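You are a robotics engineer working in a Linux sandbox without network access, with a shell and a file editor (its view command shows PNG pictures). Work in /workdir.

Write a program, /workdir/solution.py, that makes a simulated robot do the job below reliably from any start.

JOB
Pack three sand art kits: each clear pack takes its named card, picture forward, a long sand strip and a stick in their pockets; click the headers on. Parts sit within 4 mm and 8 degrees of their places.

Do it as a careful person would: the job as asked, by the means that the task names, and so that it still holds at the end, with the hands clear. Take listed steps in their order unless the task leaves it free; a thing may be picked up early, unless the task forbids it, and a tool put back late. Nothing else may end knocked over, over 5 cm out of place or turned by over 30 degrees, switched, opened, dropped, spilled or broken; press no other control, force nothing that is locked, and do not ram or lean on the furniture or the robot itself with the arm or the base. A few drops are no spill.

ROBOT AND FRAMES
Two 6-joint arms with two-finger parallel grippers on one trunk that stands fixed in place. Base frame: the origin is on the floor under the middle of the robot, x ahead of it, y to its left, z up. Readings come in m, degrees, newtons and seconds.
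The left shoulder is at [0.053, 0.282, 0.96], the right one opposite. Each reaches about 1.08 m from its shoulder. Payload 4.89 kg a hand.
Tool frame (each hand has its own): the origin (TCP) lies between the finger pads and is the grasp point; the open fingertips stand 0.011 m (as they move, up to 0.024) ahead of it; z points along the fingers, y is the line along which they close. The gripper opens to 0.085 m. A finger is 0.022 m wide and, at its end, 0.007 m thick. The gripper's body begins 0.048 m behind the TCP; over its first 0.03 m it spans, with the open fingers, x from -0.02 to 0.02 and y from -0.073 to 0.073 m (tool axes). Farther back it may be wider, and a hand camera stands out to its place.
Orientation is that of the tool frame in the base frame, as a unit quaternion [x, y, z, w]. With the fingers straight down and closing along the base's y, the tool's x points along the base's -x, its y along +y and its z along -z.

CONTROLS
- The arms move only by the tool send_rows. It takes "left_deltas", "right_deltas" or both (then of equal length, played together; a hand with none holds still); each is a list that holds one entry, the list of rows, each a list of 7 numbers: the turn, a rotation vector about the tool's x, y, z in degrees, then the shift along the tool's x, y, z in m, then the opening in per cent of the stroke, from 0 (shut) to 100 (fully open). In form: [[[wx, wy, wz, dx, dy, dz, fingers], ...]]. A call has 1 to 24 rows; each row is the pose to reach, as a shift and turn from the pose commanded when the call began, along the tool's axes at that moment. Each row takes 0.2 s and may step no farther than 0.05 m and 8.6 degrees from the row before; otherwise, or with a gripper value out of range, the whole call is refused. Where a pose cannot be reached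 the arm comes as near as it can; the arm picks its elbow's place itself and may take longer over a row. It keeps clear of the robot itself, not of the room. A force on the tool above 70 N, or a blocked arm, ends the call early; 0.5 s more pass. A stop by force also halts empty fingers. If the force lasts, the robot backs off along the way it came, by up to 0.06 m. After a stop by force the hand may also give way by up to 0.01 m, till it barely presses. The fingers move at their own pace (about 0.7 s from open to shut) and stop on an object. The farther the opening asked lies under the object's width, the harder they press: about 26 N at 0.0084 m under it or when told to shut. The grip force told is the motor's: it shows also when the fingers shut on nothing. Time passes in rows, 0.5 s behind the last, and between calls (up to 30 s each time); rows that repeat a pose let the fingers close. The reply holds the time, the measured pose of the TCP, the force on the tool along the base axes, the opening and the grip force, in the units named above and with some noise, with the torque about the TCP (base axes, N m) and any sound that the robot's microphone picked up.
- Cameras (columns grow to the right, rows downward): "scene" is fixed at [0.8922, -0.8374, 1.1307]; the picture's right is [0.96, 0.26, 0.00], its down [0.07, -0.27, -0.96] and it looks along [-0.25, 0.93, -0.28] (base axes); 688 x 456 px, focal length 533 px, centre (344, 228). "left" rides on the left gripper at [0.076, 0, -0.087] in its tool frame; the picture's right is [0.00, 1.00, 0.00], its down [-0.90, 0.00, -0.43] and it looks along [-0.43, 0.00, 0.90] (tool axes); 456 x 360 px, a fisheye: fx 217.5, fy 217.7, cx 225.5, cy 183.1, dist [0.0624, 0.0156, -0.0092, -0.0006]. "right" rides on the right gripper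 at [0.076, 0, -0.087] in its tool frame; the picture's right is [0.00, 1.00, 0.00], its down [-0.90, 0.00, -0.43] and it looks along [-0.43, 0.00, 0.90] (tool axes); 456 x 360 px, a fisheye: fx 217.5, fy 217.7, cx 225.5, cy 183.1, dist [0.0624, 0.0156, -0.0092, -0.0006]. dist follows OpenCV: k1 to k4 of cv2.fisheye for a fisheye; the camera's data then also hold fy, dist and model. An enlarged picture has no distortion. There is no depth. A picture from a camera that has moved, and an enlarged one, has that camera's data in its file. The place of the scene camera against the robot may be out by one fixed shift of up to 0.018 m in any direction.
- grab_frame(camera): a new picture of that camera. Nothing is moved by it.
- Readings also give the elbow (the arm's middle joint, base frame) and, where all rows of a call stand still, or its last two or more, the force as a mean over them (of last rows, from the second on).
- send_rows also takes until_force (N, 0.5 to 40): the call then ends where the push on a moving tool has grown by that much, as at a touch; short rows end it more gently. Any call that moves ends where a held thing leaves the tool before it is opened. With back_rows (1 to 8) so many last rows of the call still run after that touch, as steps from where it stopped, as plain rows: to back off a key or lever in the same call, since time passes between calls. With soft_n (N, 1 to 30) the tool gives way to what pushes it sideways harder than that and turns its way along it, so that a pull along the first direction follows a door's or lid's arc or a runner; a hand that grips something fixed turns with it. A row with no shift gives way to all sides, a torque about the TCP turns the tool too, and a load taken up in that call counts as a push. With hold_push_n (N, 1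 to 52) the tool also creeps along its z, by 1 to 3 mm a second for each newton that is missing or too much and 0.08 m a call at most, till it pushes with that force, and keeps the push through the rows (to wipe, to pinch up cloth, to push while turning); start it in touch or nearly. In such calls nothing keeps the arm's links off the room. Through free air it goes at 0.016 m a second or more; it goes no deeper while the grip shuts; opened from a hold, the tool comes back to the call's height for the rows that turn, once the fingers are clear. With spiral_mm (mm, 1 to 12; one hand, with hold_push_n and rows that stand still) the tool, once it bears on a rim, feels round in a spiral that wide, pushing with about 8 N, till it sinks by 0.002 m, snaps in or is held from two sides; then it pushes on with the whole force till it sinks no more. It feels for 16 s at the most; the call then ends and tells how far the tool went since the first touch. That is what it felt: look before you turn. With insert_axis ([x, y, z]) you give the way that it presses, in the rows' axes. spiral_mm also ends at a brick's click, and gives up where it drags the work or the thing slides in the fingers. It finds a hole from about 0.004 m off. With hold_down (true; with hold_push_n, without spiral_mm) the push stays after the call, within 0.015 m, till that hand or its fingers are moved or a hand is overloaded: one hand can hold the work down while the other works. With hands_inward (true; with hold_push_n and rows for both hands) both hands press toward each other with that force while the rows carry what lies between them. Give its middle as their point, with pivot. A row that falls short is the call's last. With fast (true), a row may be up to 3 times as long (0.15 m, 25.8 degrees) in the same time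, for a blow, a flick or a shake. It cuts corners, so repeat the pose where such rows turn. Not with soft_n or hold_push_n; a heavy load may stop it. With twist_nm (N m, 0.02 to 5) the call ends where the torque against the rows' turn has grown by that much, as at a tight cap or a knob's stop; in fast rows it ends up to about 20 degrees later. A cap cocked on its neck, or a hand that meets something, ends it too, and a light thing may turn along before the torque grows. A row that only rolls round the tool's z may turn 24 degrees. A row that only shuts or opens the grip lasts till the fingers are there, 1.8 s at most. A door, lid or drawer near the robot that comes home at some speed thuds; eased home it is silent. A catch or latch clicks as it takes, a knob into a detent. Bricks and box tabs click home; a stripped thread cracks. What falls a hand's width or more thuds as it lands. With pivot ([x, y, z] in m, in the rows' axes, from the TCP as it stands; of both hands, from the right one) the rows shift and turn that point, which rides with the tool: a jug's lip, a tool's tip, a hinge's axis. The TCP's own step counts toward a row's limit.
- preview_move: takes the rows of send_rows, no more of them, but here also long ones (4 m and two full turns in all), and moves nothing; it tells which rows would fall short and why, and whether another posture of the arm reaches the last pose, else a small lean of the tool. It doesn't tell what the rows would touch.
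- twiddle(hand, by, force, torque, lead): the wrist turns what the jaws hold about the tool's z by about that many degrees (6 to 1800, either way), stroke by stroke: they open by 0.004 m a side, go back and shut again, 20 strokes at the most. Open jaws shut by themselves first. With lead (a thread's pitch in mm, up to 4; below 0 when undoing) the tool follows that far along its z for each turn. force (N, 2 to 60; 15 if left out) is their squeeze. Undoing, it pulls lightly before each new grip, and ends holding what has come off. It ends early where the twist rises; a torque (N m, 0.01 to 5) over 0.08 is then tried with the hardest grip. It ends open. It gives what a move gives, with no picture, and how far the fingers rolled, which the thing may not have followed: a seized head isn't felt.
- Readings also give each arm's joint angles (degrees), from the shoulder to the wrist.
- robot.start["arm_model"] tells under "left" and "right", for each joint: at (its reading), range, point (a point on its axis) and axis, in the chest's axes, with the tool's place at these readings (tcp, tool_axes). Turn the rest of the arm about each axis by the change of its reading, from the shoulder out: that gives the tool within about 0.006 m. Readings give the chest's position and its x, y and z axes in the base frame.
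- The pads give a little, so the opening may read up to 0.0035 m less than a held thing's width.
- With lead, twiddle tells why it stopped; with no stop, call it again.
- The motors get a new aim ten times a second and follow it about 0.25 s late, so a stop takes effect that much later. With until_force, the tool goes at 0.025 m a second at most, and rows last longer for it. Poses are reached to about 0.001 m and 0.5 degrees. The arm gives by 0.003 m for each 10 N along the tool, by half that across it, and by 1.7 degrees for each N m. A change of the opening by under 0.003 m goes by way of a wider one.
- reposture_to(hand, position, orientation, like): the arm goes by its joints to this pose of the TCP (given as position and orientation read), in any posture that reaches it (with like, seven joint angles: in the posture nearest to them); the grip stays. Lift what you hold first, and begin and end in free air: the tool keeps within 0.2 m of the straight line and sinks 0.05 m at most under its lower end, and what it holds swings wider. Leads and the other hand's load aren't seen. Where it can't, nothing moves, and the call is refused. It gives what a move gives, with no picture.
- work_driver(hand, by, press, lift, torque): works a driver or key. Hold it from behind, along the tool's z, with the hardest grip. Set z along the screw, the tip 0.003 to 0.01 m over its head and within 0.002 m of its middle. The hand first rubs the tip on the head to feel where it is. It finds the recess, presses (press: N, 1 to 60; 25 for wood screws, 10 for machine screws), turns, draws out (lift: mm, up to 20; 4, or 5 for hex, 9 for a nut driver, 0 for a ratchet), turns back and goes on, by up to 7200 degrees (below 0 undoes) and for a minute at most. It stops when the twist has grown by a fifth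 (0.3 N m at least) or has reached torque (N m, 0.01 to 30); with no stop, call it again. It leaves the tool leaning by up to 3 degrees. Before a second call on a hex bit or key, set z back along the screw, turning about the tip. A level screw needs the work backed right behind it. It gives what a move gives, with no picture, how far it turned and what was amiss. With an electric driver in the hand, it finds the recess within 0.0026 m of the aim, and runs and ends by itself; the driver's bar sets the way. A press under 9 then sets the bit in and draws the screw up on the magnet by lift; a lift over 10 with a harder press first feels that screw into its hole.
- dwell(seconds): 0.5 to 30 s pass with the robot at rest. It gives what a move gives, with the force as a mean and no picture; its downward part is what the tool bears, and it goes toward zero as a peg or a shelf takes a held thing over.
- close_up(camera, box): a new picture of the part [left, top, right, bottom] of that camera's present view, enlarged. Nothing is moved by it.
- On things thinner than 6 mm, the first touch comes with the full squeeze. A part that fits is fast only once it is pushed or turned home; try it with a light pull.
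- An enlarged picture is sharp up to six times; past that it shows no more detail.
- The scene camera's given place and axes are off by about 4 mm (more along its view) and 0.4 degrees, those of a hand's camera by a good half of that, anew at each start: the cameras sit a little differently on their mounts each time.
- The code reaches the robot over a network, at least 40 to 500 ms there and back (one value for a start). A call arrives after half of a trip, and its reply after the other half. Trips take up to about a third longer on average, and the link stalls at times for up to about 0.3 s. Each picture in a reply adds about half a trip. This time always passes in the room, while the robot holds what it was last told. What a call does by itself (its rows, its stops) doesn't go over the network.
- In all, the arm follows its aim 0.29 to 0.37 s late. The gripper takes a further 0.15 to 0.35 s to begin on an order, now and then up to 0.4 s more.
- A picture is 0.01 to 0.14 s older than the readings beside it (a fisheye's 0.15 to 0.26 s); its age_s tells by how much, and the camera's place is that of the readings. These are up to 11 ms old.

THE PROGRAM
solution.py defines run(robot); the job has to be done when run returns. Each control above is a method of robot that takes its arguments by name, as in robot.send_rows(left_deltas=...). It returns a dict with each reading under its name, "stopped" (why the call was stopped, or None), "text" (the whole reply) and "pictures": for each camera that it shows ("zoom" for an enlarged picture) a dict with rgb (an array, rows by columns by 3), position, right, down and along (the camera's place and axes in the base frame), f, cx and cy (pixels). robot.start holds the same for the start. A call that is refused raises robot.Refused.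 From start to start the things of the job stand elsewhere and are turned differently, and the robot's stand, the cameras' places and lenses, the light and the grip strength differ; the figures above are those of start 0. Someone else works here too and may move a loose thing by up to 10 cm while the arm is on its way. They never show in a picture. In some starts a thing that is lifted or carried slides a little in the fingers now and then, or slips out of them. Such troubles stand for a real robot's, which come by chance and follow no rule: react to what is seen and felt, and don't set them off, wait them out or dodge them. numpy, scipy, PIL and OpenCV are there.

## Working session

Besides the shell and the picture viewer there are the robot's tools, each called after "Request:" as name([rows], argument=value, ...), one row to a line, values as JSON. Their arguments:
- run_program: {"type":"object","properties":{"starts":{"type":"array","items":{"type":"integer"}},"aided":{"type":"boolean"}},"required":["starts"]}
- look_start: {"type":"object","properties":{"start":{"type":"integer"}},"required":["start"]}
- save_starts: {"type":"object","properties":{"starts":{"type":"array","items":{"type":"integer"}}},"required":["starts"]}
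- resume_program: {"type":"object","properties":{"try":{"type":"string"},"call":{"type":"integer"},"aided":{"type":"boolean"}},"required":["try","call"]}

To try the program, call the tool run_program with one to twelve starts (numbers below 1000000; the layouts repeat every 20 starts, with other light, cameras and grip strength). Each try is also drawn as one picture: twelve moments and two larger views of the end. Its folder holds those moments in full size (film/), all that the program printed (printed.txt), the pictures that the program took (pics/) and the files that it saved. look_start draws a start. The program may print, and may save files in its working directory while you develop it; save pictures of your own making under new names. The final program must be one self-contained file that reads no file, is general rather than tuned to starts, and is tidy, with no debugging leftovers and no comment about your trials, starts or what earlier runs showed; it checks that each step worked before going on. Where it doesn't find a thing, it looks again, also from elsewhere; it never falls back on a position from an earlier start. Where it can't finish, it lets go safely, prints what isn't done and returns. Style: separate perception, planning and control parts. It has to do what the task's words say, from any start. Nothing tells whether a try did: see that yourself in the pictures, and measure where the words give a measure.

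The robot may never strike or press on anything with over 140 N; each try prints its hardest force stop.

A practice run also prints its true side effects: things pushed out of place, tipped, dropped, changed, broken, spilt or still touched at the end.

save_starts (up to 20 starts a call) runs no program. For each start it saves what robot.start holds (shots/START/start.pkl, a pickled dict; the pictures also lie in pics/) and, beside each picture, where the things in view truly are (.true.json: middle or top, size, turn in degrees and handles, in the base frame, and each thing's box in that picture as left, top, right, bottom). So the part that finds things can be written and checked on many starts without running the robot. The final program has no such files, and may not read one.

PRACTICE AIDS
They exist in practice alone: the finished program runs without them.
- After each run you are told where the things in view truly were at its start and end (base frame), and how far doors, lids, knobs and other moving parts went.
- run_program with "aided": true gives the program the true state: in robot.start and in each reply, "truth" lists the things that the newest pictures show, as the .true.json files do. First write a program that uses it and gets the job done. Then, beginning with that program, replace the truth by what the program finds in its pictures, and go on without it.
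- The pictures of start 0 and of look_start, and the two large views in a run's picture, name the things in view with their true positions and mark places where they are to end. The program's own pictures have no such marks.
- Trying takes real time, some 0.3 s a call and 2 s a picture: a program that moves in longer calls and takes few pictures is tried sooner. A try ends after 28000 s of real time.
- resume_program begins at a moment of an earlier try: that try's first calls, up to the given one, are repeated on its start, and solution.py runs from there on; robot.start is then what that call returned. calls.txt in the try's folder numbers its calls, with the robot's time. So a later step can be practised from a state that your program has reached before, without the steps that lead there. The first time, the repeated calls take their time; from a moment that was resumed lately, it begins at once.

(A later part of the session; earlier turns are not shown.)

```bash
cd /workdir; sed -n 300,360p dev/src/3_control.py; cat dev/src/2_planning.py
```

```text
    def goals(self, kind, index):
        return waiting_pose(self.pack, kind, index), pocket_pose(self.pack, kind, index, 0)

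    def choose(self, kind, index):
        """The waiting part that suits the pack best, with the way to pick it."""
        sign, height = self.carrier(kind).sign, self.pack.p[2] + self.headroom()
        picks = [(key, pick) for key, part in self.waiting[kind].items() if kind is not CARD or key == self.names[index]
                 if (pick := plan_pick(kind, part, sign, self.goals(kind, index), height, self.obstacles(part)))]
        return min(picks, key=lambda item: item[1].cost + item[1].grasp.p[0] / 100, default=(None, None))

    def hover(self, arm, pick):
        arm.opening = pick.opening
        return self.travel(arm, pick.way[-1]) and arm.move(*pick.way[-2::-1], pick.hover)

    def fetch(self, arm, kind, key, pick):
        """Grasp a waiting part. Gives the pick as it was made, or None if the hand stayed empty."""
        expected = found = self.waiting[kind].pop(key)
        if not self.hover(arm, pick):
            return None
        if kind is HEADER:      # headers stand loose: see from close by that this one is still there
            found = self.inspect_header(arm, expected)
        if found and near(found, expected, 6, 4):
            pick = pick.moved(found @ expected.inv())
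            if (found is expected or arm.move(pick.hover)) and arm.take(pick):
                return pick
        elif found:
            self.waiting[kind][key] = found
        if key not in self.waiting[kind]:
            self.waiting[kind] = {}
        arm.move(pick.way[0], pace=15)
        self.travel(arm, pick.way[-1])
        return None

    # ---------------------------------------------------------------------- inserting

    def check_hold(self, arm, behind=0):
        if not arm.holds(self.load[arm].width):
            del self.load[arm]
            raise Dropped(arm.pose.p + behind)

    def carry(self, arm, *goals, **options):
        """Move with a part in hand and see that it is still there. Tells whether the goal was reached."""
        start = arm.pose.p
        arrived = arm.move(*goals, **options)
        self.check_hold(arm, unit(start - arm.pose.p) * min(140, np.linalg.norm(start - arm.pose.p)))
        return arrived

    def sight_along(self, arm, kind, index, held):
        """The part's pose in the hand as the watching hand sees it against the rim, or None."""
        watcher = self.other(arm)
        view = watcher.look_at(self.pack @ (lattice(0, (-62, 62), (-32, 88)) + (0, PACK_OFFSETS[index], 0)))
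        rim = measure_rim(view, self.pack)
        part = rim and measure_along(view, kind, rim @ self.pack.inv() @ arm.pose @ held)
        return part and arm.pose.inv() @ self.pack @ rim.inv() @ part

    def line_up(self, arm, kind, index, held, nudge):
        """Measure pack and part and bring the part's foot just over its pocket. Gives its pose in the hand, or None."""
        self.carry(arm, waiting_pose(self.pack, kind, index) @ held.inv())
        self.travel(self.other(arm), front_viewpoint(self.pack, index))
        edge = self.pack @ lattice(9, PACK_OFFSETS[index] + arm.sign * np.array((95, -45)), 0)


# ======================================================================================
# Planning
# ======================================================================================


def heading(tool):
    """How far a hand is turned about the vertical from DOWN."""
    _, _, z, w = Rotation.from_matrix(tool.R @ DOWN.R.T).as_quat(canonical=True)
    return np.degrees(2 * np.arctan2(z, w))


def glide(start, goal, shift, turn, about=0, bow=np.zeros(3)):
    """Even steps from start to goal. The heading turns by the angle nearest to about; bow bends the line."""
    a = heading(start)
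    b = a + about + (heading(goal) - a - about + 180) % 360 - 180
    swing = place(yaw=-a).R @ start.R
    change = turn_of(swing.T @ place(yaw=-b).R @ goal.R)
    length = np.linalg.norm(goal.p - start.p) + np.pi * np.linalg.norm(bow)
    count = max(length / shift, (abs(b - a) + np.linalg.norm(change)) / turn, 1)
    return [Pose(start.p + t * (goal.p - start.p) + np.sin(np.pi * t) * bow,
                 place(yaw=a + t * (b - a)).R @ swing @ Rotation.from_rotvec(t * change, degrees=True).as_matrix())
            for t in np.linspace(0, 1, int(np.ceil(count)) + 1)[1:]]


def viewpoint(target, distance, elevation, azimuth):
    """The hand pose whose camera looks at the target from that far, that high and along that heading."""
    frame = Pose(target, place(pitch=elevation, yaw=azimuth).R)
    return frame @ Pose((-distance, 0, 0), [[0, 0, 1], [1, 0, 0], [0, 1, 0]]) @ MOUNT.inv()


def overviews(sign):
    """Hand poses for a wide look over the counter, the usual one first."""
    return [viewpoint((x, sign * y, 760), *how, sign * azimuth) for x, y, how, azimuth in (
        (950, 230, (630, 44), 0), (860, 100, (440, 68), -45), (860, 420, (480, 60), 10), (800, -80, (440, 66), -50))]


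def parking(sign):
    return viewpoint((830, 400 * sign, 760), 540, 52, 0)


def shoulder(sign):
    return np.array((60, 420 * sign, 960))


def posture(tool, sign):
    """For a hand pose: the roll of the wrist, and the two joints that link the forearm to the hand."""
    wrist = tool.back(242).p
    x, y, _ = wrist - shoulder(sign)
    bearing = np.degrees(np.arctan2(y, x) + sign * np.arcsin(127 / np.hypot(x, y)))
    ahead, aside, _ = place(yaw=bearing).R.T
    link = unit(np.cross(tool.R[:, 2], aside))
    link *= np.sign(link @ ahead)
    joint = wrist - 100 * link
    return np.degrees(np.arctan2(-link @ tool.R[:, 1], -link @ tool.R[:, 0])), joint, joint + 127 * sign * aside


def stretch(tool, sign):
    return np.linalg.norm(posture(tool, sign)[2] - shoulder(sign))


def within_reach(tool, sign):
    """Whether an arm can hold its hand there with some stretch and some wrist roll to spare."""
    roll, _, forearm_end = posture(tool, sign)
    return np.linalg.norm(forearm_end - shoulder(sign)) < 800 and abs(roll) < 170


def homeward(tool, sign):
    return unit((shoulder(sign) - tool.p) * (1, 1, 0))


def route(start, goal, sign, shift, turn):
    """A glide that does not wind up the wrist, and bends towards the shoulder where it would overstretch the arm."""
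    about = posture(goal, sign)[0] - posture(start, sign)[0]
    limit = max(805, stretch(start, sign), stretch(goal, sign)) + 4
    ways = [glide(start, goal, shift, turn, about, bow * homeward(goal, sign)) for bow in (0, 40, 80, 130)]
    return next((way for way in ways if all(stretch(tool, sign) < limit for tool in way)), ways[0])


# The nearly shut hand as balls in its own frame: x, y, z, radius.
HAND = np.array([(x, s * y, z, r) for s in (1, -1) for x, y, z, r in (
    (7, 9, 20, 4), (-7, 9, 20, 4), (5, 11, 11, 7), (-5, 11, 11, 7), (0, 13, 0, 12), (0, 17, -20, 14),
    (0, 33, -42, 18), (0, 42, -62, 21), (0, 15, -80, 36), (0, 0, -115, 44), (0, 0, -160, 48), (0, 0, -205, 52),
    (0, 0, -245, 62), (50, 0, -108, 24), (78, 8, -96, 22))])


def clearance(balls, obstacles):
    """The least gap between balls (x, y, z, radius) and obstacles (pose, box)."""
    gaps = []
    for pose, corners in obstacles:
        local = pose.inv() @ balls[:, :3]
        gaps.append(np.min(np.linalg.norm(local - np.clip(local, *corners), axis=1) - balls[:, 3]))
    return min(gaps, default=np.inf)


def hand_balls(tools, opening=11):
    x, y, z, radius = HAND.T
    moving = ramp(z, -75, -20)
    centres = np.c_[x, y + np.sign(y) * moving * (opening - 11) / 2, z - moving * (FINGER_REACH - finger_reach(opening))]
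    return np.concatenate([np.c_[tool @ centres, radius] for tool in tools])


def arm_balls(tool, sign):
    return np.array([(*joint, 65) for joint in posture(tool, sign)[1:]])


def gap_between(balls, others):
    return np.min(np.linalg.norm(balls[:, None, :3] - others[:, :3], axis=-1) - balls[:, 3:] - others[:, 3])


def lies_within(kind, part, pose, corners, margin):
    """Whether the middle stretch of a part's axis is inside a box, give or take the margin."""
    points = part @ lattice(0, 0, np.array((0.3, 0.7)) * kind.height)
    return all(clearance(np.r_[point, 0][None], [(pose, corners)]) < margin for point in points)


def search_spots(stand, origin):
    """Places on the counter whose surroundings together cover the work area, the nearest to the origin first."""
    spots = stand @ lattice((-60, 100, 250), np.arange(-600, 500, 150), -STAND_HEIGHT)
    return sorted(spots, key=lambda spot: np.linalg.norm((spot - origin)[:2] * (1.5, 1)))


def vantage_points(target, sign, blockers, turn):
    """Three hand poses, far apart, with the clearest look down at the target; each turn gives other ones."""
    def view_of(tool):
        eye, ring = (tool @ MOUNT).p, target + lattice((-15, 0, 15), (-15, 0, 15), 6)
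        return np.sum(~np.any([pierces(pose.inv() @ eye, pose.inv() @ ring, corners, 1) for pose, corners in blockers], axis=0))

    def spread(tool):
        return min(np.linalg.norm((tool @ MOUNT).p - (other @ MOUNT).p) for other in chosen) - 0.5 * abs(heading(tool))

    tools = [viewpoint(target, 340, elevation - 9 * turn, azimuth)
             for elevation in (80, 62, 48) for azimuth in sorted(range(30 * turn - 120, 121 - 30 * turn, 20), key=abs)]
    tools = sorted((tool for tool in tools if within_reach(tool, sign)), key=view_of, reverse=True)
    tools = [tool for tool in tools if view_of(tool) >= view_of(tools[:3][-1])]
    chosen = tools[:1]
    while len(chosen) < min(3, len(tools)):
        chosen.append(max(tools, key=spread))
    return sorted(chosen, key=heading)


def pocket_pose(pack, kind, index, height, across=0.0, along=0.0):
    """The pose of a part that stands in line with its pocket, its foot that high over the rim."""
    return pack @ place(kind.pocket[0] + across, kind.pocket[1] + PACK_OFFSETS[index] + along, height)


def waiting_pose(pack, kind, index):
    """Where a part is held to be measured: over the rim's front, so that the back boards show behind it."""
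    return pocket_pose(pack, kind, index, 25, -13 - kind.pocket[0])


def way_behind(pack, kind, index, hold, sign, height):
    """Hand poses that carry a part behind the row of packs, clear of their mouths and of the counter's edge."""
    ends = sign * 1.8 * PITCH, PACK_OFFSETS[index] + kind.pocket[1]
    ways = ([pack @ place(95, y, height, pitch=-lean) @ hold for y in ends] for lean in range(0, 31, 5))
    return next((way for way in ways if all(within_reach(tool, sign) for tool in way)), [])


def front_viewpoint(pack, index, distance=225, elevation=0):
    return viewpoint(pack @ (0, PACK_OFFSETS[index], -7), distance, elevation, pack.coords()[5])


def pushing_pose(pack, kind, index, tool):
    """Where a shut hand, turned as it is, has its lower fingertip corner on the top of a part that is home."""
    top = pocket_pose(pack, kind, index, max(kind.pocket[2] + kind.height, 0)).p
    corners = lattice((-11, 11), 0, FINGER_REACH) @ tool.R.T
    return Pose(top - corners[np.argmin(corners[:, 2])], tool.R)


def with_lean(pack, stand):
    """The pack's pose with the lean that goes with the place of its rim."""
    coords = (stand.inv() @ pack).coords()
    rocked = np.degrees((coords[0] - PACK_IN_STAND.p[0]) / PACK_ROCK_RADIUS)
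    coords[4] = np.clip(PACK_IN_STAND.coords()[4] + rocked, -2, 2)
    return stand @ place(*coords)


@dataclass
class Pick:
    hold: Pose          # the hand in the part's frame
    grasp: Pose
    hover: Pose
    way: tuple          # hand poses up to the height at which the part is carried
    width: float        # of the part between the pads
    opening: float      # of the fingers before they shut
    cost: float = 0

    def moved(self, change):
        return replace(self, grasp=change @ self.grasp, hover=change @ self.hover, way=tuple(change @ tool for tool in self.way))


def top_hold(kind, sign, tilt, offset, bite):
    """The hand in the frame of a part that it holds by the top, tilted towards its own arm."""
    return place(0, offset, kind.height - bite, roll=-sign * tilt) @ place(yaw=-90 * sign) @ DOWN.back(FINGER_REACH)


def grasp_choices(kind):
    """Ways to take a part, the plainest first: cost, flip, tilt in the pads' plane, offset, bite, lean, retreat."""
    ranges = (0,) if kind is CARD else (0, 180), range(0, 51, 5), (0,), (kind.bite,), (0,), (0, 50)
    if kind is HEADER:
        ranges = (0, 180), range(-25, 46, 5), (0, 14, -14, 26, -26, 33, -33), (kind.bite, 13), (0, 15, -15), (0, 50, 100)
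    return sorted((abs(tilt - 5) + 1.5 * abs(offset) + 2 * (kind.bite - bite) + 4 * abs(lean) + 0.2 * retreat,
                   flip, tilt, offset, bite, lean, retreat)
                  for flip, tilt, offset, bite, lean, retreat in itertools.product(*ranges))


def plan_pick(kind, part, sign, goals, carry_height, obstacles):
    """The simplest grasp that takes a part from where it waits and can hold it at the goals; None if none."""
    opening = 13 if kind is HEADER else kind.thickness + 22
    if abs(part.coords()[4]) < 6:
        part = part @ place(z=10, pitch=-part.coords()[4]) @ place(z=-10)     # upright in its slot
    for cost, flip, tilt, offset, bite, lean, retreat in grasp_choices(kind):
        hold, tips = top_hold(kind, sign, tilt, offset, bite), place(0, offset, kind.height - bite)
        grasp = part @ place(yaw=flip) @ tips @ place(pitch=lean) @ tips.inv() @ hold
        if clearance(hand_balls([grasp], opening), obstacles) < 2:
            continue
        lift = grasp.raised(50)
        top = Pose(grasp.p + retreat * homeward(grasp, sign), grasp.R).raised(carry_height - part.p[2])
        if not all(within_reach(tool, sign) for tool in (grasp, lift, top, *(goal @ hold for goal in goals))):
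            continue
        tools = glide(grasp, lift, 13, 5) + glide(lift, top, 25, 5)
        feet = [(*foot, 10) for tool in tools[3:] for foot in tool @ hold.inv() @ lattice(0, (-36, 0, 36), 12) if kind is HEADER]
        if clearance(np.array([*hand_balls(tools), *feet]), obstacles) > 2:
            return Pick(hold, grasp, grasp.raised(bite + 20), (lift, top), kind.thickness, opening, cost)
    return None


def pinch_choices(kind, part):
    """Places to pinch a fallen part that leave its top free: cost, fingertips in the part's frame, width, opening."""
    if kind is HEADER:
        return [(0, place(yaw=side) @ place(-2, y, 5, pitch=90) @ place(yaw=90), 10, 22) for side in (0, 180) for y in (32, -32)]
    if kind is CARD:    # by its long edges; where one lies higher, the hand stays nearly level and reaches down to the other
        slant = np.degrees(np.arctan(part.R[2, 1] / (part.R[2, 0] or 1e-9)))
        slant = np.sign(slant) * (abs(slant) - 3.5) * (6 < abs(slant) < 36)
        low_edge = place(y=-38.5 * np.sign(part.R[2, 1] or 1), yaw=slant)
        middle = low_edge @ place(y=-low_edge.p[1] * np.cos(np.radians(slant)))
        return [(4 * rank + abs(slant), middle @ place(z=z, yaw=side) @ place(pitch=90), 77 * np.cos(np.radians(slant)), STROKE)
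                for rank, z in enumerate((59, 45, 73, 30, 88, 17, 101)) for side in (0, 180)]
    heights, across = {STRIP: ((22, 12, 32), ((0, 23, 35), (180, 23, 35), (90, 6, 20), (270, 6, 20))),
                       STICK: ((35, 48, 22, 10), ((0, 3, 12), (180, 3, 12)))}[kind]
    return [(4 * rank, place(z=z, yaw=side) @ place(pitch=90), width, opening)
            for rank, z in enumerate(heights) for side, width, opening in across]


def plan_pinches(kind, part, sign, carry_height, obstacles):
    """Every way in which a hand can pinch a fallen part."""
    poses = [part] + [part @ place(z=kind.height, roll=180)] * (kind is STICK)
    best_tilt = 20 if kind is STICK else 0      # the fingertips' corners reach lower round a stick than their flat ends
    for pose, (cost, tips, width, opening), tilt, flip in itertools.product(
            poses, pinch_choices(kind, part), range(-50, 51, 10) if kind is CARD else range(-30, 31, 10), (0, 180)):
        hold = (tips @ place(pitch=tilt) @ place(yaw=flip)).back(finger_reach(opening))
        grasp = pose @ hold
        slope = np.degrees(np.arccos(np.clip(-grasp.R[2, 2], -1, 1)))
        hover = grasp.back(30)
        top = Pose((*hover.p[:2], carry_height), hover.R)
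        if slope > 75 or width > STROKE / 2 and abs(grasp.R[2, 1]) > 0.1:     # one finger would miss a card's lower edge
            continue
        if not all(within_reach(tool, sign) for tool in (grasp, hover, top)):
            continue
        hand = hand_balls([grasp.back(5 + 0.2 * abs(tilt))] + glide(hover, top, 25, 5), opening)
        if clearance(np.r_[hand, arm_balls(grasp, sign)], obstacles) > 0:
            cost += abs(abs(tilt) - best_tilt) + 0.3 * slope + 0.03 * abs(heading(grasp))
            yield Pick(hold, grasp, hover, (hover, top), width, opening, cost)


def ground(points, obstacles):
    """The height of the highest thing under any of the points."""
    def under(pose, corners):
        local = (pose.inv() @ points)[:, :2]
        return np.any(np.all((local > corners[0, :2] - 1) & (local < corners[1, :2] + 1), axis=1))
    return max((pose @ corners[1])[2] for pose, corners in obstacles if under(pose, corners))


def laid_down(kind, part, floors):
    """The pose of a part once it has come to rest just where it is."""
    flat = place(*part @ kind.middle, pitch=kind.rest, yaw=np.degrees(np.arctan2(-part.R[0, 1], part.R[1, 1]))) @ Pose(-kind.middle)
    return flat.raised(ground(flat @ kind.middle[None], floors) - (flat @ kind.points(2))[:, 2].min())


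def touching_down(tool, obstacles):
    """A shut hand, lowered until its fingertips rest on what is under them."""
    tips = tool @ lattice((-11, 0, 11), (-7, 7), FINGER_REACH)
    return tool.raised(ground(tips, obstacles) - tips[:, 2].min())


def pushing_starts(kind, part, lane, obstacles):
    """Poses of a shut hand from which it can push a part along a lane: just behind it, or on a stick, which rolls."""
    body = lane.inv() @ part @ kind.points(15)
    for ahead, lean, turn in itertools.product((-4, 5, 12) if kind is STICK else (-4,), (0, 7, 14, 22, 30), (0, 180, 90, -90)):
        depth, width = (7, 11) if turn % 180 else (11, 7)
        met = body[np.abs(body[:, 1]) < width + 2]
        if len(met) and np.abs(met[:, 1]).min() < width - 2 and ahead * lean < 80:
            rear = met[met[:, 0] < met[:, 0].min() + 6]
            leading_edge = lane @ place(x=rear[:, 0].min() + ahead, pitch=lean)
            tool = touching_down(leading_edge @ place(x=-depth, yaw=turn) @ DOWN, obstacles)
            if (tool @ (0, 0, FINGER_REACH))[2] < (lane @ rear)[:, 2].max() + 4:
                yield tool


def pushed(kind, part, lane, distance):
    """Where a push along a lane takes a part: straight on, or round its far end if the lane misses its middle."""
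    aside = (lane.inv() @ part @ kind.middle)[1]
    if abs(aside) < 12:
        return Pose(lane.R @ (distance, 0, 0)) @ part
    pivot = Pose(lane @ (0, aside + np.sign(aside) * 0.45 * kind.height, 0))
    return pivot @ place(yaw=np.sign(aside) * np.degrees(np.arctan(distance / np.linalg.norm(pivot.p - lane.p)))) @ pivot.inv() @ part


def plan_slide(kind, part, sign, stand, carry_height, obstacles):
    """How a hand best pushes a hemmed-in part to where it can be pinched: merit, touch and shift; None if no way."""
    body = kind.points(7)
    floors = [(pose, corners) for pose, corners in obstacles if corners is COUNTER or corners is BOARD]
    things = [(pose, corners) for pose, corners in obstacles if corners is not COUNTER and corners is not BOARD]
    cores = [(pose, corners + [[3], [-3]]) for pose, corners in things if np.ptp(corners, axis=0).min() > 6]
    ledge = min(LEDGE + 25 * (kind is CARD), (stand.inv() @ part @ kind.middle)[0] - 1)

    def gap(pose, others):
        return clearance(np.c_[pose @ body, np.zeros(len(body))], others)

    def is_free(tool):
        return within_reach(tool, sign) and clearance(np.r_[hand_balls([tool.raised(3)], 0), arm_balls(tool, sign)], things) > 1

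    def merit(pose):
        pinches = itertools.islice(plan_pinches(kind, pose, sign, carry_height, obstacles), 16)
        return len(list(pinches)) + 0.1 * min(gap(pose, things), 60)

    plans, far = [], max(0.35 * kind.height, 25)
    for azimuth, aside in itertools.product(stand.coords()[5] + np.arange(0, 360, 30), (0, 8, -8, far, -far)):
        lane = place(*part @ kind.middle, yaw=azimuth) @ place(y=aside)
        start = tool = next((tool for tool in pushing_starts(kind, part, lane, obstacles)
                             if is_free(tool) and all(is_free(tool.back(30).raised(h)) for h in range(0, 201, 40))), None)
        strokes = []
        for distance in range(5, 46 if abs(aside) == far else 121, 5) if start else ():
            moved, before, tool = pushed(kind, part, lane, distance), tool, touching_down(Pose(lane.R @ (5, 0, 0)) @ tool, obstacles)
            if ((stand.inv() @ moved @ kind.middle)[0] < ledge or gap(moved, cores) == 0
                    or tool.p[2] > before.p[2] + 1 or not is_free(tool)):
                break
            goal = laid_down(kind, moved, floors)
            if distance > 10 and gap(goal, things) > gap(part, things) + 3:
                strokes.append((distance, goal))
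        plans += [(merit(goal) - 0.03 * distance - 0.15 * abs(aside), start, lane.R @ (distance + 4, 0, 0))
                  for distance, goal in strokes[::-5]]
    if not plans:
        return None
    worth, tool, shift = max(plans, key=lambda plan: plan[0])
    hover = tool.back(30)
    return worth, Pick(Pose(), tool, hover, (hover, Pose((*hover.p[:2], carry_height), hover.R)), 0, 0), shift


def showing_poses(spot, sign, azimuth):
    """A hand that holds a card up at the spot, and the other hand looking at the card's far side."""
    return place(*spot, pitch=-70, yaw=-sign * azimuth) @ DOWN, viewpoint(spot, 270, 12, 90 * sign)


def plan_handover(kind, spot, pinch, sign, goals):
    """The pose in which one hand offers a pinched part, and how the other hand takes it by its top; None if none."""
    opening = kind.thickness + (18 if kind is HEADER else 34)
    offsets = (14, -14) if kind is HEADER else (0,)
    facing = place(yaw=-np.degrees(np.arctan2(pinch.hold.R[1, 2], pinch.hold.R[0, 2]))) @ Pose(-kind.middle)
    for tilt, lean, azimuth, flip, offset in itertools.product(
            range(5, 41, 5), (20, 0, 35), (90, 70, 50, 110, 130), (0,) if kind is CARD else (0, 180), offsets):
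        hold = top_hold(kind, -sign, tilt, offset, kind.bite)
        part = place(*spot, pitch=-lean) @ place(pitch=45, yaw=-sign * azimuth) @ facing
        offer, grasp = part @ pinch.hold, part @ place(yaw=flip) @ hold
        way = (grasp.back(130), goals[0].raised(50) @ hold)
        if (within_reach(offer, sign) and max(offer.R[2, 2], grasp.R[2, 2]) < -0.3
                and all(within_reach(tool, -sign) for tool in (grasp, *way, *(goal @ hold for goal in goals)))
                and gap_between(hand_balls([offer], pinch.opening), hand_balls([grasp], opening)) > 5):
            return offer, Pick(hold, grasp, grasp.back(45), way, kind.thickness, opening)
    return None
```

```bash
cd /workdir; cat dev/src/0_geometry.py; cat dev/spy.py dev/drops.py dev/build.sh dev/rep.sh dev/rep3.sh
```

```text
"""Pack three sand art kits: card, sand strip and stick into each clear pack, then the headers.

Lengths are in mm and angles in degrees; only the robot's own interface uses metres.
The file has four parts: geometry and models, perception, planning, control.
"""
import itertools
from dataclasses import dataclass, replace

import cv2
import numpy as np
from scipy.spatial.transform import Rotation

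# ======================================================================================
# Geometry and models
# ======================================================================================


class Pose:
    """A rigid placement: position p and rotation matrix R."""

    def __init__(self, p=(0, 0, 0), R=np.eye(3)):
        self.p, self.R = np.array(p, float), np.array(R, float)

    def __matmul__(self, other):
        if isinstance(other, Pose):
            return Pose(self @ other.p, self.R @ other.R)
        return np.asarray(other, float) @ self.R.T + self.p

    def inv(self):
        return Pose(-self.R.T @ self.p, self.R.T)

    def raised(self, height):
        return Pose(self.p + (0, 0, height), self.R)

    def back(self, distance):
        """A hand pose drawn back along its fingers."""
        return self @ Pose((0, 0, -distance))

    def coords(self):
        """The six numbers that place() takes."""
        return np.r_[self.p, Rotation.from_matrix(self.R).as_euler('xyz', degrees=True)]


def place(x=0, y=0, z=0, roll=0, pitch=0, yaw=0):
    return Pose((x, y, z), Rotation.from_euler('xyz', (roll, pitch, yaw), degrees=True).as_matrix())


def turn_of(R):
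    return Rotation.from_matrix(R).as_rotvec(degrees=True)


def near(a, b, shift, turn):
    return np.linalg.norm(a.p - b.p) < shift and np.linalg.norm(turn_of(a.R.T @ b.R)) < turn


def unit(v):
    return v / np.maximum(np.linalg.norm(v, axis=-1, keepdims=True), 1e-9)


def lattice(xs, ys, zs):
    return np.array(list(itertools.product(*map(np.atleast_1d, (xs, ys, zs)))), float)


def box(x, y, z):
    """A box as its lowest and highest corner; a single number is a width about zero."""
    return np.array([(-s / 2, s / 2) if np.isscalar(s) else s for s in (x, y, z)], float).T


def pierces(eye, points, corners, reach=np.inf):
    """For each point whether the ray from the eye through it meets a box; a reach of 1 ends at the point."""
    rays = points - eye
    crossings = (corners[:, None] - eye) / np.where(np.abs(rays) < 1e-9, 1e-9, rays)
    return crossings.min(0).max(-1) < np.minimum(crossings.max(0).min(-1), reach)


# The hand. Poses of a hand are those of its tool frame.
DOWN = Pose(R=np.diag([-1.0, 1.0, -1.0]))
MOUNT = Pose((75.7, 0, -87.5), [[0, -0.9026, -0.4305], [1, 0, 0], [0, -0.4305, 0.9026]])
FINGER_REACH = 24.0      # shut fingertips, ahead of the tool's origin
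STROKE = 85.0


def finger_reach(opening):
    return FINGER_REACH - 13 * (opening / STROKE) ** 3


def finger_boxes(opening):
    return [box(24, sorted((side * opening / 2, side * (opening / 2 + 24))), (-50, 24 - 0.15 * opening)) for side in (1, -1)]


def ramp(value, zero, one):
    return np.clip((value - zero) / (one - zero), 0, 1)


def hues(centre, spread, least, most=1.0):
    """A colour test that gives 0 to 1 from hue (degrees), saturation and value."""
    def test(hue, saturation, value):
        off = np.abs((hue - centre + 180) % 360 - 180)
        return (ramp(off, spread + 7, spread) * ramp(saturation, least - 0.12, least)
                * ramp(saturation, most + 0.12, most) * ramp(value, 0.06, 0.12))
    return test


def either(*tests):
    return lambda *hsv: np.max([test(*hsv) for test in tests], axis=0)


def other_than(test):
    return lambda *hsv: 1 - test(*hsv)


def pale(hue, saturation, value):
    return ramp(saturation, 0.36, 0.22) * ramp(value, 0.22, 0.36)


def cream(hue, saturation, value):
    """The back of a card: a shade warmer than the white around it."""
    warmth = saturation * np.cos(np.radians(hue - 47))
    white = np.percentile(np.append(warmth[(saturation < 0.2) & (value > 0.4)], 0), 25)
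    return ramp(warmth - white, 0.025, 0.05) * ramp(saturation, 0.3, 0.2) * ramp(value, 0.2, 0.3)


def sliver(hue, saturation, value):
    """A thin line of bamboo, even against wood."""
    ridge = cv2.morphologyEx(saturation * value, cv2.MORPH_TOPHAT, cv2.getStructuringElement(cv2.MORPH_ELLIPSE, (13, 13)))
    return ramp(ridge, 0.02, 0.08) * hues(36, 9, 0.3, 0.7)(hue, saturation, value)


WOOD = hues(33, 8, 0.36, 0.62)
BAMBOO = hues(36, 7, 0.38, 0.68)
LIME = hues(59, 9, 0.38, 0.62)
RED = hues(0, 11, 0.36)
HEADER_COLOURS = either(RED, hues(28, 24, 0.64))
PURPLE, BLUE, GREEN = hues(277, 22, 0.3), hues(222, 18, 0.35), hues(120, 28, 0.3)
YELLOW, PINK = hues(51, 7, 0.58), hues(353, 12, 0.4)
SAND_COLOURS = either(PURPLE, BLUE, GREEN, YELLOW, PINK)
EITHER_FACE = either(LIME, cream)
NOT_WOOD = other_than(WOOD)
PACKED_LIME, PACKED_BAMBOO = hues(59, 11, 0.22, 0.7), hues(35, 9, 0.25, 0.75)      # paler inside a pack


@dataclass(frozen=True, eq=False)
class Kind:
    """A sort of part. Its frame lies in the middle of its foot: x through it, y along it, z up."""
    name: str
    boxes: tuple        # its shape
    colour: object
    probes: tuple       # (colour test, weight, points) that mark it out in a picture
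    marks: tuple        # the same for a part that has fallen
    clear: float        # how well these marks fit in a sure find
    rest: float         # its pitch when it lies on the counter
    foot: float         # height of its foot over the counter while it waits
    play: tuple         # how far its waiting pose may differ from a rough find
    thickness: float    # between the finger pads
    bite: float         # how far below its top the fingertips hold it
    pocket: tuple       # where its foot ends up, in the frame of a pack

    @property
    def height(self):
        return max(b[1, 2] for b in self.boxes)

    @property
    def middle(self):
        return np.array((0, 0, self.height / 2))

    def points(self, count):
        """Points spread through the part, that many along each edge."""
        return np.concatenate([lattice(*np.linspace(*corners, count).T) for corners in self.boxes])


CARD = Kind('card', (box(1, 77, (0, 118)),), LIME,
            ((LIME, 1.0, lattice(-5, (-33, -18, 18, 33), 112)),
             (LIME, 1.0, lattice(-3, (-33, 33), (35, 60, 85))),
             (LIME, -0.5, lattice(-4, (-45, 45), (50, 75, 100))),
             (LIME, -0.5, lattice(-6, (-25, 0, 25), 126))),
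            ((EITHER_FACE, 1.0, lattice(0, (0, -34, -17, 17, 34), (59, 5, 23, 41, 77, 95, 113))),
             (EITHER_FACE, -0.5, lattice(0, (-44, 44), range(5, 114, 18))),
             (EITHER_FACE, -0.5, lattice(0, range(-34, 35, 17), (-6, 124)))),
            clear=0.72, rest=90, foot=5, play=(8, 6, 1.5, 1, 5, 12), thickness=1, bite=20, pocket=(5.4, 0, -121))
STRIP = Kind('strip', (box(1, 21.5, (0, 68)),), SAND_COLOURS,
             ((PURPLE, 0.8, lattice(0, (0, -6, 6), 61)),
              (BLUE, 0.7, lattice(0, (0, -6, 6), 47.5)),
              (GREEN, 0.5, lattice(0, (0, -6, 6), 34)),
              (SAND_COLOURS, -0.6, lattice(0, (-17, 17), (47, 61)))),
             (*((colour, 0.2, lattice(0, (0, -6, 6), (z, z - 3, z + 3)))
                for colour, z in ((GREEN, 34), (PURPLE, 61), (BLUE, 47.5), (YELLOW, 20.5), (PINK, 7))),
              (SAND_COLOURS, -0.5, lattice(0, (-14, 14), range(7, 62, 9)))),
             clear=0.56, rest=90, foot=4, play=(6, 6, 1.5, 1, 2, 3), thickness=6, bite=18, pocket=(-2.7, 18.9, -71))
STRIP_PILLOWS = box(5.2, 18, (1, 67))
STICK = Kind('stick', (box(2.7, 2.7, (0, 90)),), BAMBOO,
             ((BAMBOO, 2.0, lattice(0, 0, (80, 72, 76, 84))),
              (BAMBOO, -1.2, lattice(0, (-6, 6), (72, 78, 84))),
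              (BAMBOO, -0.6, lattice(0, 0, (95, 99)))),
             ((sliver, 1.0, lattice(0, 0, range(3, 88, 4))),
              (sliver, -0.3, lattice(0, 0, (-8, -4, 94, 98)))),
             clear=0.8, rest=90, foot=4, play=(6, 6, 0, 5, 5, 0), thickness=3, bite=20, pocket=(-2.7, -26.8, -93))
HEADER = Kind('header', (box(24, 91, (0, 10)), box(3, 80, (10, 42))), HEADER_COLOURS,
              ((RED, 1.0, lattice(0, (18, -18, -35, 35), 38)),
               (HEADER_COLOURS, 1.0, lattice((-9, 9), (-40, -20, 0, 20, 40), 6)),
               (HEADER_COLOURS, -0.5, lattice(0, (-54, 54), (0, 40))),
               (HEADER_COLOURS, -0.5, lattice((-21, 21), (-38, 0, 38), 0))),
              ((HEADER_COLOURS, 0.2, lattice(0, range(-36, 37, 12), (14, 21, 28))),
               (RED, 0.3, lattice(0, range(-39, 40, 13), 41)),
               (RED, 0.1, lattice(0, (-39, 39), (20, 30, 36))),
               (HEADER_COLOURS, 0.4, lattice((-11, 11), (-44, -30, 0, 30, 44), (1, 9))),
               (HEADER_COLOURS, -0.1, lattice((-12, 12), (-49, 49), (0, 10))),
               (HEADER_COLOURS, -0.1, lattice((-16, 16), (-44, 0, 44), (-3, 13))),
               (HEADER_COLOURS, -0.1, lattice((-4, 4), (-42, 0, 42), 46))),
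              clear=0.74, rest=108, foot=0, play=(10, 16, 1.5, 0, 0, 14), thickness=3, bite=21, pocket=(0, 0, -8))

KINDS = (CARD, STRIP, STICK, HEADER)

# The stand. Its frame lies on its top face, under the middle pack; x points away from the labels.
PITCH = 97.0
PACK_OFFSETS = (PITCH, 0.0, -PITCH)
STAND_HEIGHT = 27.0
COUNTER = box(3000, 3000, (-127, -STAND_HEIGHT))
STAND = box((-29, 33), 318, (-STAND_HEIGHT, 0))
LEDGE = -96.0           # no part is slid further out than this towards the counter's front edge
LABELS = tuple(b + (0, y, 0) for y in PACK_OFFSETS
               for b in (box((-26.2, -8.2), 60, 0), box((-28.9, -28.9), 60, (-21.8, -3.8))))
LABEL_MARGIN = box((-29, -26), 318, (-4, 0))      # the thin line of wood between the upper and the lower labels
BETWEEN_LABELS = (48, -48, 40, -40, 57, -57, 138, -138, 152, -152)
ON_LABELS = [y + dy for y in PACK_OFFSETS for dy in (-23, 0, 23)]
STAND_PROBES = ((WOOD, 1.0, lattice(-17, BETWEEN_LABELS, 0)),
                (WOOD, 1.0, lattice(-29, BETWEEN_LABELS, -13)),
                (WOOD, -1.0, lattice(-17, ON_LABELS, 0)),
                (WOOD, -1.0, lattice(-29, ON_LABELS, -13)))

# The block that holds strips and sticks. Its frame lies at the foot of the middle strip.
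BLOCK = box(160, (-60, 26), (-4, 18))
ROW_OF_STICKS = box(135, (-48, -40), (0, 92))

# The card rack: a rail in the frame of the card that stands in it, the board in that of the middle card.
RAIL = box(24, 72, (-5, 17))
BOARD = box(142, 248, (-5, 0))

# A pack. Its frame lies in the middle of its rim's top face; it leans in the stand's slot.
PACK_IN_STAND = place(-3.4, 0, 104.8, pitch=-2)
PACK_ROCK_RADIUS = 116.0
RIM = box(18.4, 86, (-10, 0))
PACKS = box(22, 282, (-126, 0))
BACK_BOARD = box((7.2, 9.2), 84, (-126, 0))

# How much ink (0 to 9) each cell of a coarse grid holds, on the stand's labels and on the cards.
LABEL_PRINTS = {
    'fish': '113543525452514311004611828432937400004842822283927400002400525552504200',
    'car': '111455215414654111002801117716529000002902267856675000000466261154216100',
    'deer': '164515543555346551290468531753164291290568421742166750176516664565442161'}
CARD_PRINTS = {
    'fish': '00000000000021001457651036657770411555405435955564344384467684000146843024637552',
    'car': '00004200000495100005487101634664274515605649332055664700363406300363366322265784',
    'deer': '00000033001000121550000095500000774554564155386300354643003546430026286312795456'}
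SPY = ['camera_mount', 'spot_stand', 'measure_stand', 'spot_parts', 'measure_parts', 'measure_header', 'measure_pack', 'measure_across', 'measure_rim', 'measure_along', 'name_prints', 'is_in_place', 'spot_fallen', 'measure_fallen', 'read_card']
SAID = []
CLOCK = [0, 0]
def say(*a):
    SAID.append(f'{CLOCK[0]:.0f} ' + ' '.join(str(np.round(x, 1)) if isinstance(x, (np.ndarray, float)) else str(x) for x in a))
    open('said.txt', 'w').write('\n'.join(SAID) + '\n')
def after(cls, name):
    def deco(hook):
        f = getattr(cls, name)
        def g(self, *a, **k):
            out = f(self, *a, **k)
            hook(self, out, *a, **k)
            return out
        setattr(cls, name, g)
    return deco
@after(Arm, 'read')
def _(self, out, reply):
    CLOCK[0] = reply['clock']
    extra = [l for l in reply['text'].split('\n') if l.strip() and not l.startswith(('left_', 'right_', 'left joints', 'right joints', 'chest', 'clock'))]
    if extra and reply['clock']: say('    !', self.side, self.pose.p, self.width, ' | '.join(extra)[:130])
@after(Arm, 'move')
def _(self, ok, *g, **k):
    if not ok: say('    short', self.side, self.pose.coords(), g[-1].coords())
@after(Arm, 'grip')
def _(self, out, o):
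    if o == 0: say('  grip', self.width, self.force)
@after(Packer, 'choose')
def _(self, out, kind, index):
    if out[1]: say('choose', kind.name, index, round(out[1].cost), np.round(self.waiting[kind][out[0]].coords()).astype(int).tolist())
@after(Packer, 'survey')
def _(self, out, arm, kind, turn):
    say('survey', kind.name, turn, {k: np.round(v.coords()[[0, 1, 5]]).tolist() for k, v in out.items()})
@after(Packer, 'line_up')
def _(self, held, arm, kind, index, old, nudge):
    say('  lined', nudge, held and (pocket_pose(self.pack, kind, index, 0).inv() @ arm.pose @ held).coords(), 'slid', held and (old.inv() @ held).coords(), 'pack', (self.stand.inv() @ self.pack).coords()[[0, 5]])
@after(Packer, 'sink')
def _(self, out, arm, held, depth, force, pace):
    say('  sink', float(depth), float(self.depth(arm, held)), arm.force, 'x', (self.pack.inv() @ arm.pose @ held).p[0])
@after(Packer, 'fetch')
def _(self, out, *a):
    if not out: say('  FETCH FAILED')
@after(Packer, 'put_back')
def _(self, out, *a):
    say('  PUT BACK')
@after(Arm, 'holds')
def _(self, out, width):
    if not out: say('  NOT HELD', self.side, width, self.pose.p, self.width)
@after(Packer, 'make_sure')
def _(self, out, arm, kind, index, let_go=True):
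    say('  sure' if out else '  NOT SURE', kind.name, index)
@after(Packer, 'push_home')
def _(self, out, *a):
    say('  PUSHED HOME')
def rel(P, p): return np.round(P.stand.inv() @ p).astype(int).tolist()
@after(Packer, 'look_for_strays')
def _(self, out, kind, spot, reach, doubt):
    say('  strays', kind.name, rel(self, spot), reach, len(out[0]), [rel(self, r @ kind.middle) for r in out[1]])
@after(Packer, 'search')
def _(self, out, kind):
    say('SEARCH', kind.name, out and rel(self, out @ kind.middle), out and Rotation.from_matrix(out.R).as_euler('ZYZ', degrees=True))
@after(Packer, 'choose_pinch')
def _(self, out, kind, part):
    arm, pick = out
    say('PINCH PLAN', arm and arm.side, pick and round(pick.cost), pick and pick.width, pick and pick.grasp.coords())
@after(Arm, 'take')
def _(self, out, pick, **k):
    say('  take', self.side, out, 'off', pick.grasp.inv() @ self.pose.p, self.width, self.force)
@after(Packer, 'identify')
def _(self, out, arm, pinch):
    say('IDENTIFY', out and out[0])
@after(Packer, 'hand_over')
def _(self, out, giver, kind, index, pinch):
    say('HAND OVER', bool(out))
@after(Packer, 'after_drop')
def _(self, out, arm, kind, index, pick):
    say('AFTER DROP', kind.name, index, rel(self, self.lost_at[kind]))
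@after(Arm, 'wipe')
def _(self, out, shift):
    say('WIPE', self.side, shift, self.pose.p, self.force, 'lean', round(np.degrees(np.arccos(-self.pose.R[2, 2]))))
@after(Packer, 'slide')
def _(self, out, *a):
    if not out: say('NO SLIDE')
_init = Arm.__init__
def _with_lens(self, robot, side):
    if side not in robot.start['pictures']:
        robot.start['pictures'][side] = robot.grab_frame(camera=side)['pictures'][side]
    _init(self, robot, side)
Arm.__init__ = _with_lens
# practice harness: the fingers open once for each part somewhere on its way
import random
_send = Arm.send
def send(self, steps, openings=None, **options):
    at = getattr(self, 'drop_at', None)
    if at is None or at >= len(steps):
        if at is not None: self.drop_at -= len(steps)
        return _send(self, steps, openings, **options)
    self.drop_at = None
    say('INJECTED DROP at', (self.pose @ steps[at]).p)
    steps = (steps + steps[-1:] * 3)[:min(at + 4, 24)]
    _send(self, steps, [self.drop_open if k >= at else 0 for k in range(len(steps))], **options)
    self.grip(0); self.stopped = 'drop'
Arm.send = send
_deliver = Packer.deliver
def deliver(self, arm, kind, index, pick, way):
    way = list(way)
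    if way[0][1] == 10 and not self.astray:
        goal = waiting_pose(self.pack, kind, index) @ pick.hold
        n0 = len(glide(arm.pose, pick.way[0], 10, 7)) + 2
        n1 = len(glide(pick.way[0], pick.way[1], 40, 7)) + 2
        legs = [w for w, _ in way[1:]] + [goal]
        n2 = sum(len(glide(a, b, 40, 7)) + 2 for a, b in zip(legs, legs[1:]))
        arm.drop_at, arm.drop_open = n0 + self.rnd.randrange(-2, n1 + n2 - 5), kind.thickness + 10
        self.astray = True
    try:
        return _deliver(self, arm, kind, index, pick, way)
    finally:
        arm.drop_at = None
Packer.deliver = deliver
IGNORE = []
def tell_truth(P, kind):
    at = P.lost_at.get(kind, P.stand.p)
    arm = P.left if at[1] > 0 else P.right
    P.park(P.other(arm)); arm.opening = STROKE
    P.travel(arm, viewpoint((min(at[0], 800), at[1], 760), 420, 72, 0))
    r = arm.robot.grab_frame(camera=arm.side)
    T = [t for t in r.get('truth', []) if kind.name in t['name'] and all(np.linalg.norm(np.array(t['centre']) * 1000 - p) > 8 for p in IGNORE)
         and not (abs(rel(P, np.array(t['centre']) * 1000)[0] + 1) < 8 and abs(rel(P, np.array(t['centre']) * 1000)[1]) < 140 and (t['tilt'] < 5 or t['tilt'] > 175))]
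    say('  TRUTH', [(t['name'], rel(P, np.array(t['centre']) * 1000), t['yaw'], t['tilt']) for t in T])
    note('drop', kind, r.get('truth'), arm.view(r['pictures'][arm.side]))
    return [np.array(t['centre']) * 1000 for t in T]
_spots = search_spots
def search_spots(stand, origin): return _spots(stand, origin)[:8]
_fallen = spot_fallen
def spot_fallen(views, kind, *a):
    return [r for r in _fallen(views, kind, *a) if all(np.linalg.norm(r @ kind.middle - p) > 22 for p in IGNORE)]
def run(robot):
    t0 = time.time()
    P = Packer(robot); P.find_stand()
    P.rnd = random.Random(int(abs(robot.start['left_wrist_force'][0] * 1e4) + P.stand.p[0] * 1000 + robot.start['left_position'][0] * 1e4))
    note('stand', P.stand, P.pack)
    for kind in KINDS:
        lost = []
        for index in (0, 1, 2):
            if (kind, index) in P.done or time.time() - t0 > 4200: continue
            P.astray = False; P.vain[kind] = 0
            for turn in (0, 1):
                if not P.choose(kind, index)[1]: P.waiting[kind] = P.survey(P.carrier(kind), kind, turn)
            key, _ = P.choose(kind, index)
            IGNORE[:] = lost + [p @ kind.middle for k, p in P.waiting[kind].items() if k != key]
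            before = len(P.missing(kind))
            P.pack_part(kind, index, 0) if False else P.pack_standing(kind, index)
            if len(P.missing(kind)) == before:
                T = tell_truth(P, kind)
                if not T or T[0][2] > 700:
                    P.waiting[kind] = {k: p for k, p in P.survey(P.carrier(kind), kind, 0).items() if all(np.linalg.norm(p @ kind.middle - q) > 22 for q in IGNORE)}
                    if P.waiting[kind]: say('RESULT', kind.name, 'standing'); P.pack_standing(kind, index)
                    P.waiting[kind] = {}
                    for _ in range(6):
                        if len(P.missing(kind)) < before or not P.recover(kind) and P.vain[kind] != 1: break
                    say('RESULT', kind.name, 'recovered' if len(P.missing(kind)) < before else 'LOST', 'wall', round(time.time() - t0))
                if len(P.missing(kind)) == before:
                    lost += tell_truth(P, kind); P.done.add((kind, index))
    P.park(P.left); P.park(P.right)
#!/bin/bash
# build.sh [extra files...]  -> solution.py ; "build.sh final" gives the core alone
cd /workdir/dev
cat src/*.py > core.py
if [ "$1" = final ]; then cp core.py ../solution.py; else cat core.py "$@" wrap.py > ../solution.py; fi
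python3 -m py_compile ../solution.py && wc -l ../solution.py
#!/bin/bash
cd /workdir/runs
for d in $1*; do echo "== $d lined $(grep -c lined $d/said.txt) sure $(grep -c ' sure' $d/said.txt) snaps $(grep -c 'heard: snap' $d/said.txt) surveys $(grep -c survey $d/said.txt) $(cat $d/printed.txt)"
grep -E "NOT |FAILED|PUT BACK|PUSHED|short|!|lined.*None" $d/said.txt | grep -v "heard: snap" | sed -E 's/ +/ /g; s/; the commanded.*//; s/the force on the tool changed by as much as was asked/touch/' | cut -c1-150
grep lined $d/said.txt | python3 -c "
import sys,re
for l in sys.stdin:
    m=re.findall(r'\[([^\]]*)\]',l)
    if len(m)==3:
        a,b=[[float(x) for x in t.split()] for t in m[:2]]
        if abs(a[0])>1.2 or abs(a[1])>1 or abs(a[2]-3)>2 or max(map(abs,b[:3]))>4.5 or max(map(abs,b[3:]))>2: print(' '.join(l.split())[:130])"
done
#!/bin/bash
cd /workdir/runs
for d in $1*; do python3 - $d <<'P'
import sys,re
d=sys.argv[1]; L=open(d+'/said.txt').read().split('\n'); out=[]; seen=set()
for l in L:
    l=re.sub(r' +',' ',l); w=l.split()
    if 'INJECTED' in l: out.append('\n  drop')
    elif 'AFTER DROP' in l: out.append(w[3]+w[4])
    elif 'TRUTH' in l:
        for t in re.findall(r"\('([^']*)', (\[[^\]]*\]), ([-\d.]+), (\d+)",l):
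            if t not in seen: seen.add(t); out.append(f'-> {t[1]} y{float(t[2]):.0f} t{t[3]}')
    elif 'SEARCH' in l: out.append('S'+(re.search(r'\[[^\]]*\]',l).group(0) if '[' in l else 'None'))
    elif 'PINCH PLAN' in l: out.append('P'+w[3][0]+(w[4] if w[3]!='None' else ''))
    elif ' take ' in l and 'False' in l: out.append('miss')
    elif 'NOT HELD' in l and out and out[-1]!='\n  drop': out.append('nh')
    elif 'WIPE' in l: out.append('wipe')
    elif 'NO SLIDE' in l: out.append('noslide')
    elif 'IDENTIFY' in l: out.append('id'+w[2])
    elif 'HAND OVER' in l: out.append('HO' if 'True' in l else 'HOfail')
    elif ' short ' in l and out[-1:]!=['short'] and out[-1:]!=['\n  drop']: out.append('short')
    elif 'PUT BACK' in l: out.append('putback')
    elif 'PUSHED' in l: out.append('pushed')
    elif 'NOT SURE' in l: out+=['ns']*(out[-1:]!=['ns'])
    elif ' sure ' in l: out.append('ok')
    elif 'RESULT' in l: out.append(w[3].upper())
print(d[-3:],' '.join(out).replace(', ',','),open(d+'/printed.txt').read()[-300:])
P
done
```

```bash
cd /workdir; sed -n 70,90p runs/028_start301/said.txt | cut -c1-260; echo; grep -n "passed its limit" runs/028_start30*/said.txt runs/028_start31*/said.txt | cut -c1-200
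```

```text
475   strays card [100, 150, -27] 85 3 [[155, 177, -20]]
499   strays card [155, 177, -20] 30 3 [[153, 178, -21]]
499 SEARCH card [153, 178, -21] [ 3.3 85.8 -0. ]
499 PINCH PLAN left 1 77.0 [ 857.4  293.1  776.1 -180.     4.2 -176.7]
520   take left True off [-0.4  1.2  1.2] 76.6 [-2.7  0.4  9.2]
543 IDENTIFY 2
558   grip 1.1 [0.3 1.4 0.1]
558   take right True off [ 0.3 -0.1 -0.2] 1.1 [0.3 1.4 0.1]
567 HAND OVER True
593   lined (0, 0) [ 1.1 -0.7  3.1 -0.4 -0.6 -0.2] slid [-0.   0.8 -0.6 -0.1  0.2  0. ] pack [-4.1  0. ]
597   sink 9.0 9.6 [-0.6 -0.4 -0.4] x 7.0
602   sink 93.6 93.8 [0.  0.8 0. ] x 5.6
606   sure card 2
606 RESULT card recovered wall 686
616     ! right [590.9 -13.6 956.7] 85.6 right hand out of reach, approached as far as the arm can: row 10 (row 10: the arm would meet the other arm; short by 0.009 m and 
616     short right [590.9 -13.6 956.7 179.8  34.3 145.1] [593.5 -16.  903.1 180.   39.5 145.1]
619     ! right [594.  -61.7 980.6] 85.6 stops so far: 1, the hardest at 73 N | stopped in row 8 (left hand): the force on the tool passed its limit at 73 N (the readings 
619     short right [ 594.   -61.7  980.6 -177.8   38.5  165.1] [ 587.1 -166.   903.1 -180.    39.5 -149.9]
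619 survey strip 0 {}
625     ! right [ 782.9 -157.1 1095.6] 85.6 stops so far: 1, the hardest at 73 N
625     short right [ 782.9 -157.1 1095.6 -176.5   -1.5 -137.8] [ 793.1 -166.9 1076.  -180.    -3.5 -135. ]

runs/028_start301/said.txt:86:619     ! right [594.  -61.7 980.6] 85.6 stops so far: 1, the hardest at 73 N | stopped in row 8 (left hand): the force on the tool passed its limit at 73 N (the readings
runs/028_start308/said.txt:112:850     ! right [ 664.4 -110.3  980.3] 28.6 stops so far: 1, the hardest at 84 N | stopped in row 8 (right hand): the force on the tool passed its limit at 84 N (the rea
runs/028_start308/said.txt:115:851     ! right [ 651.  -154.   998.2] 85.1 stops so far: 2, the hardest at 84 N | stopped in row 4 (left hand): the force on the tool passed its limit at 84 N (the read
```

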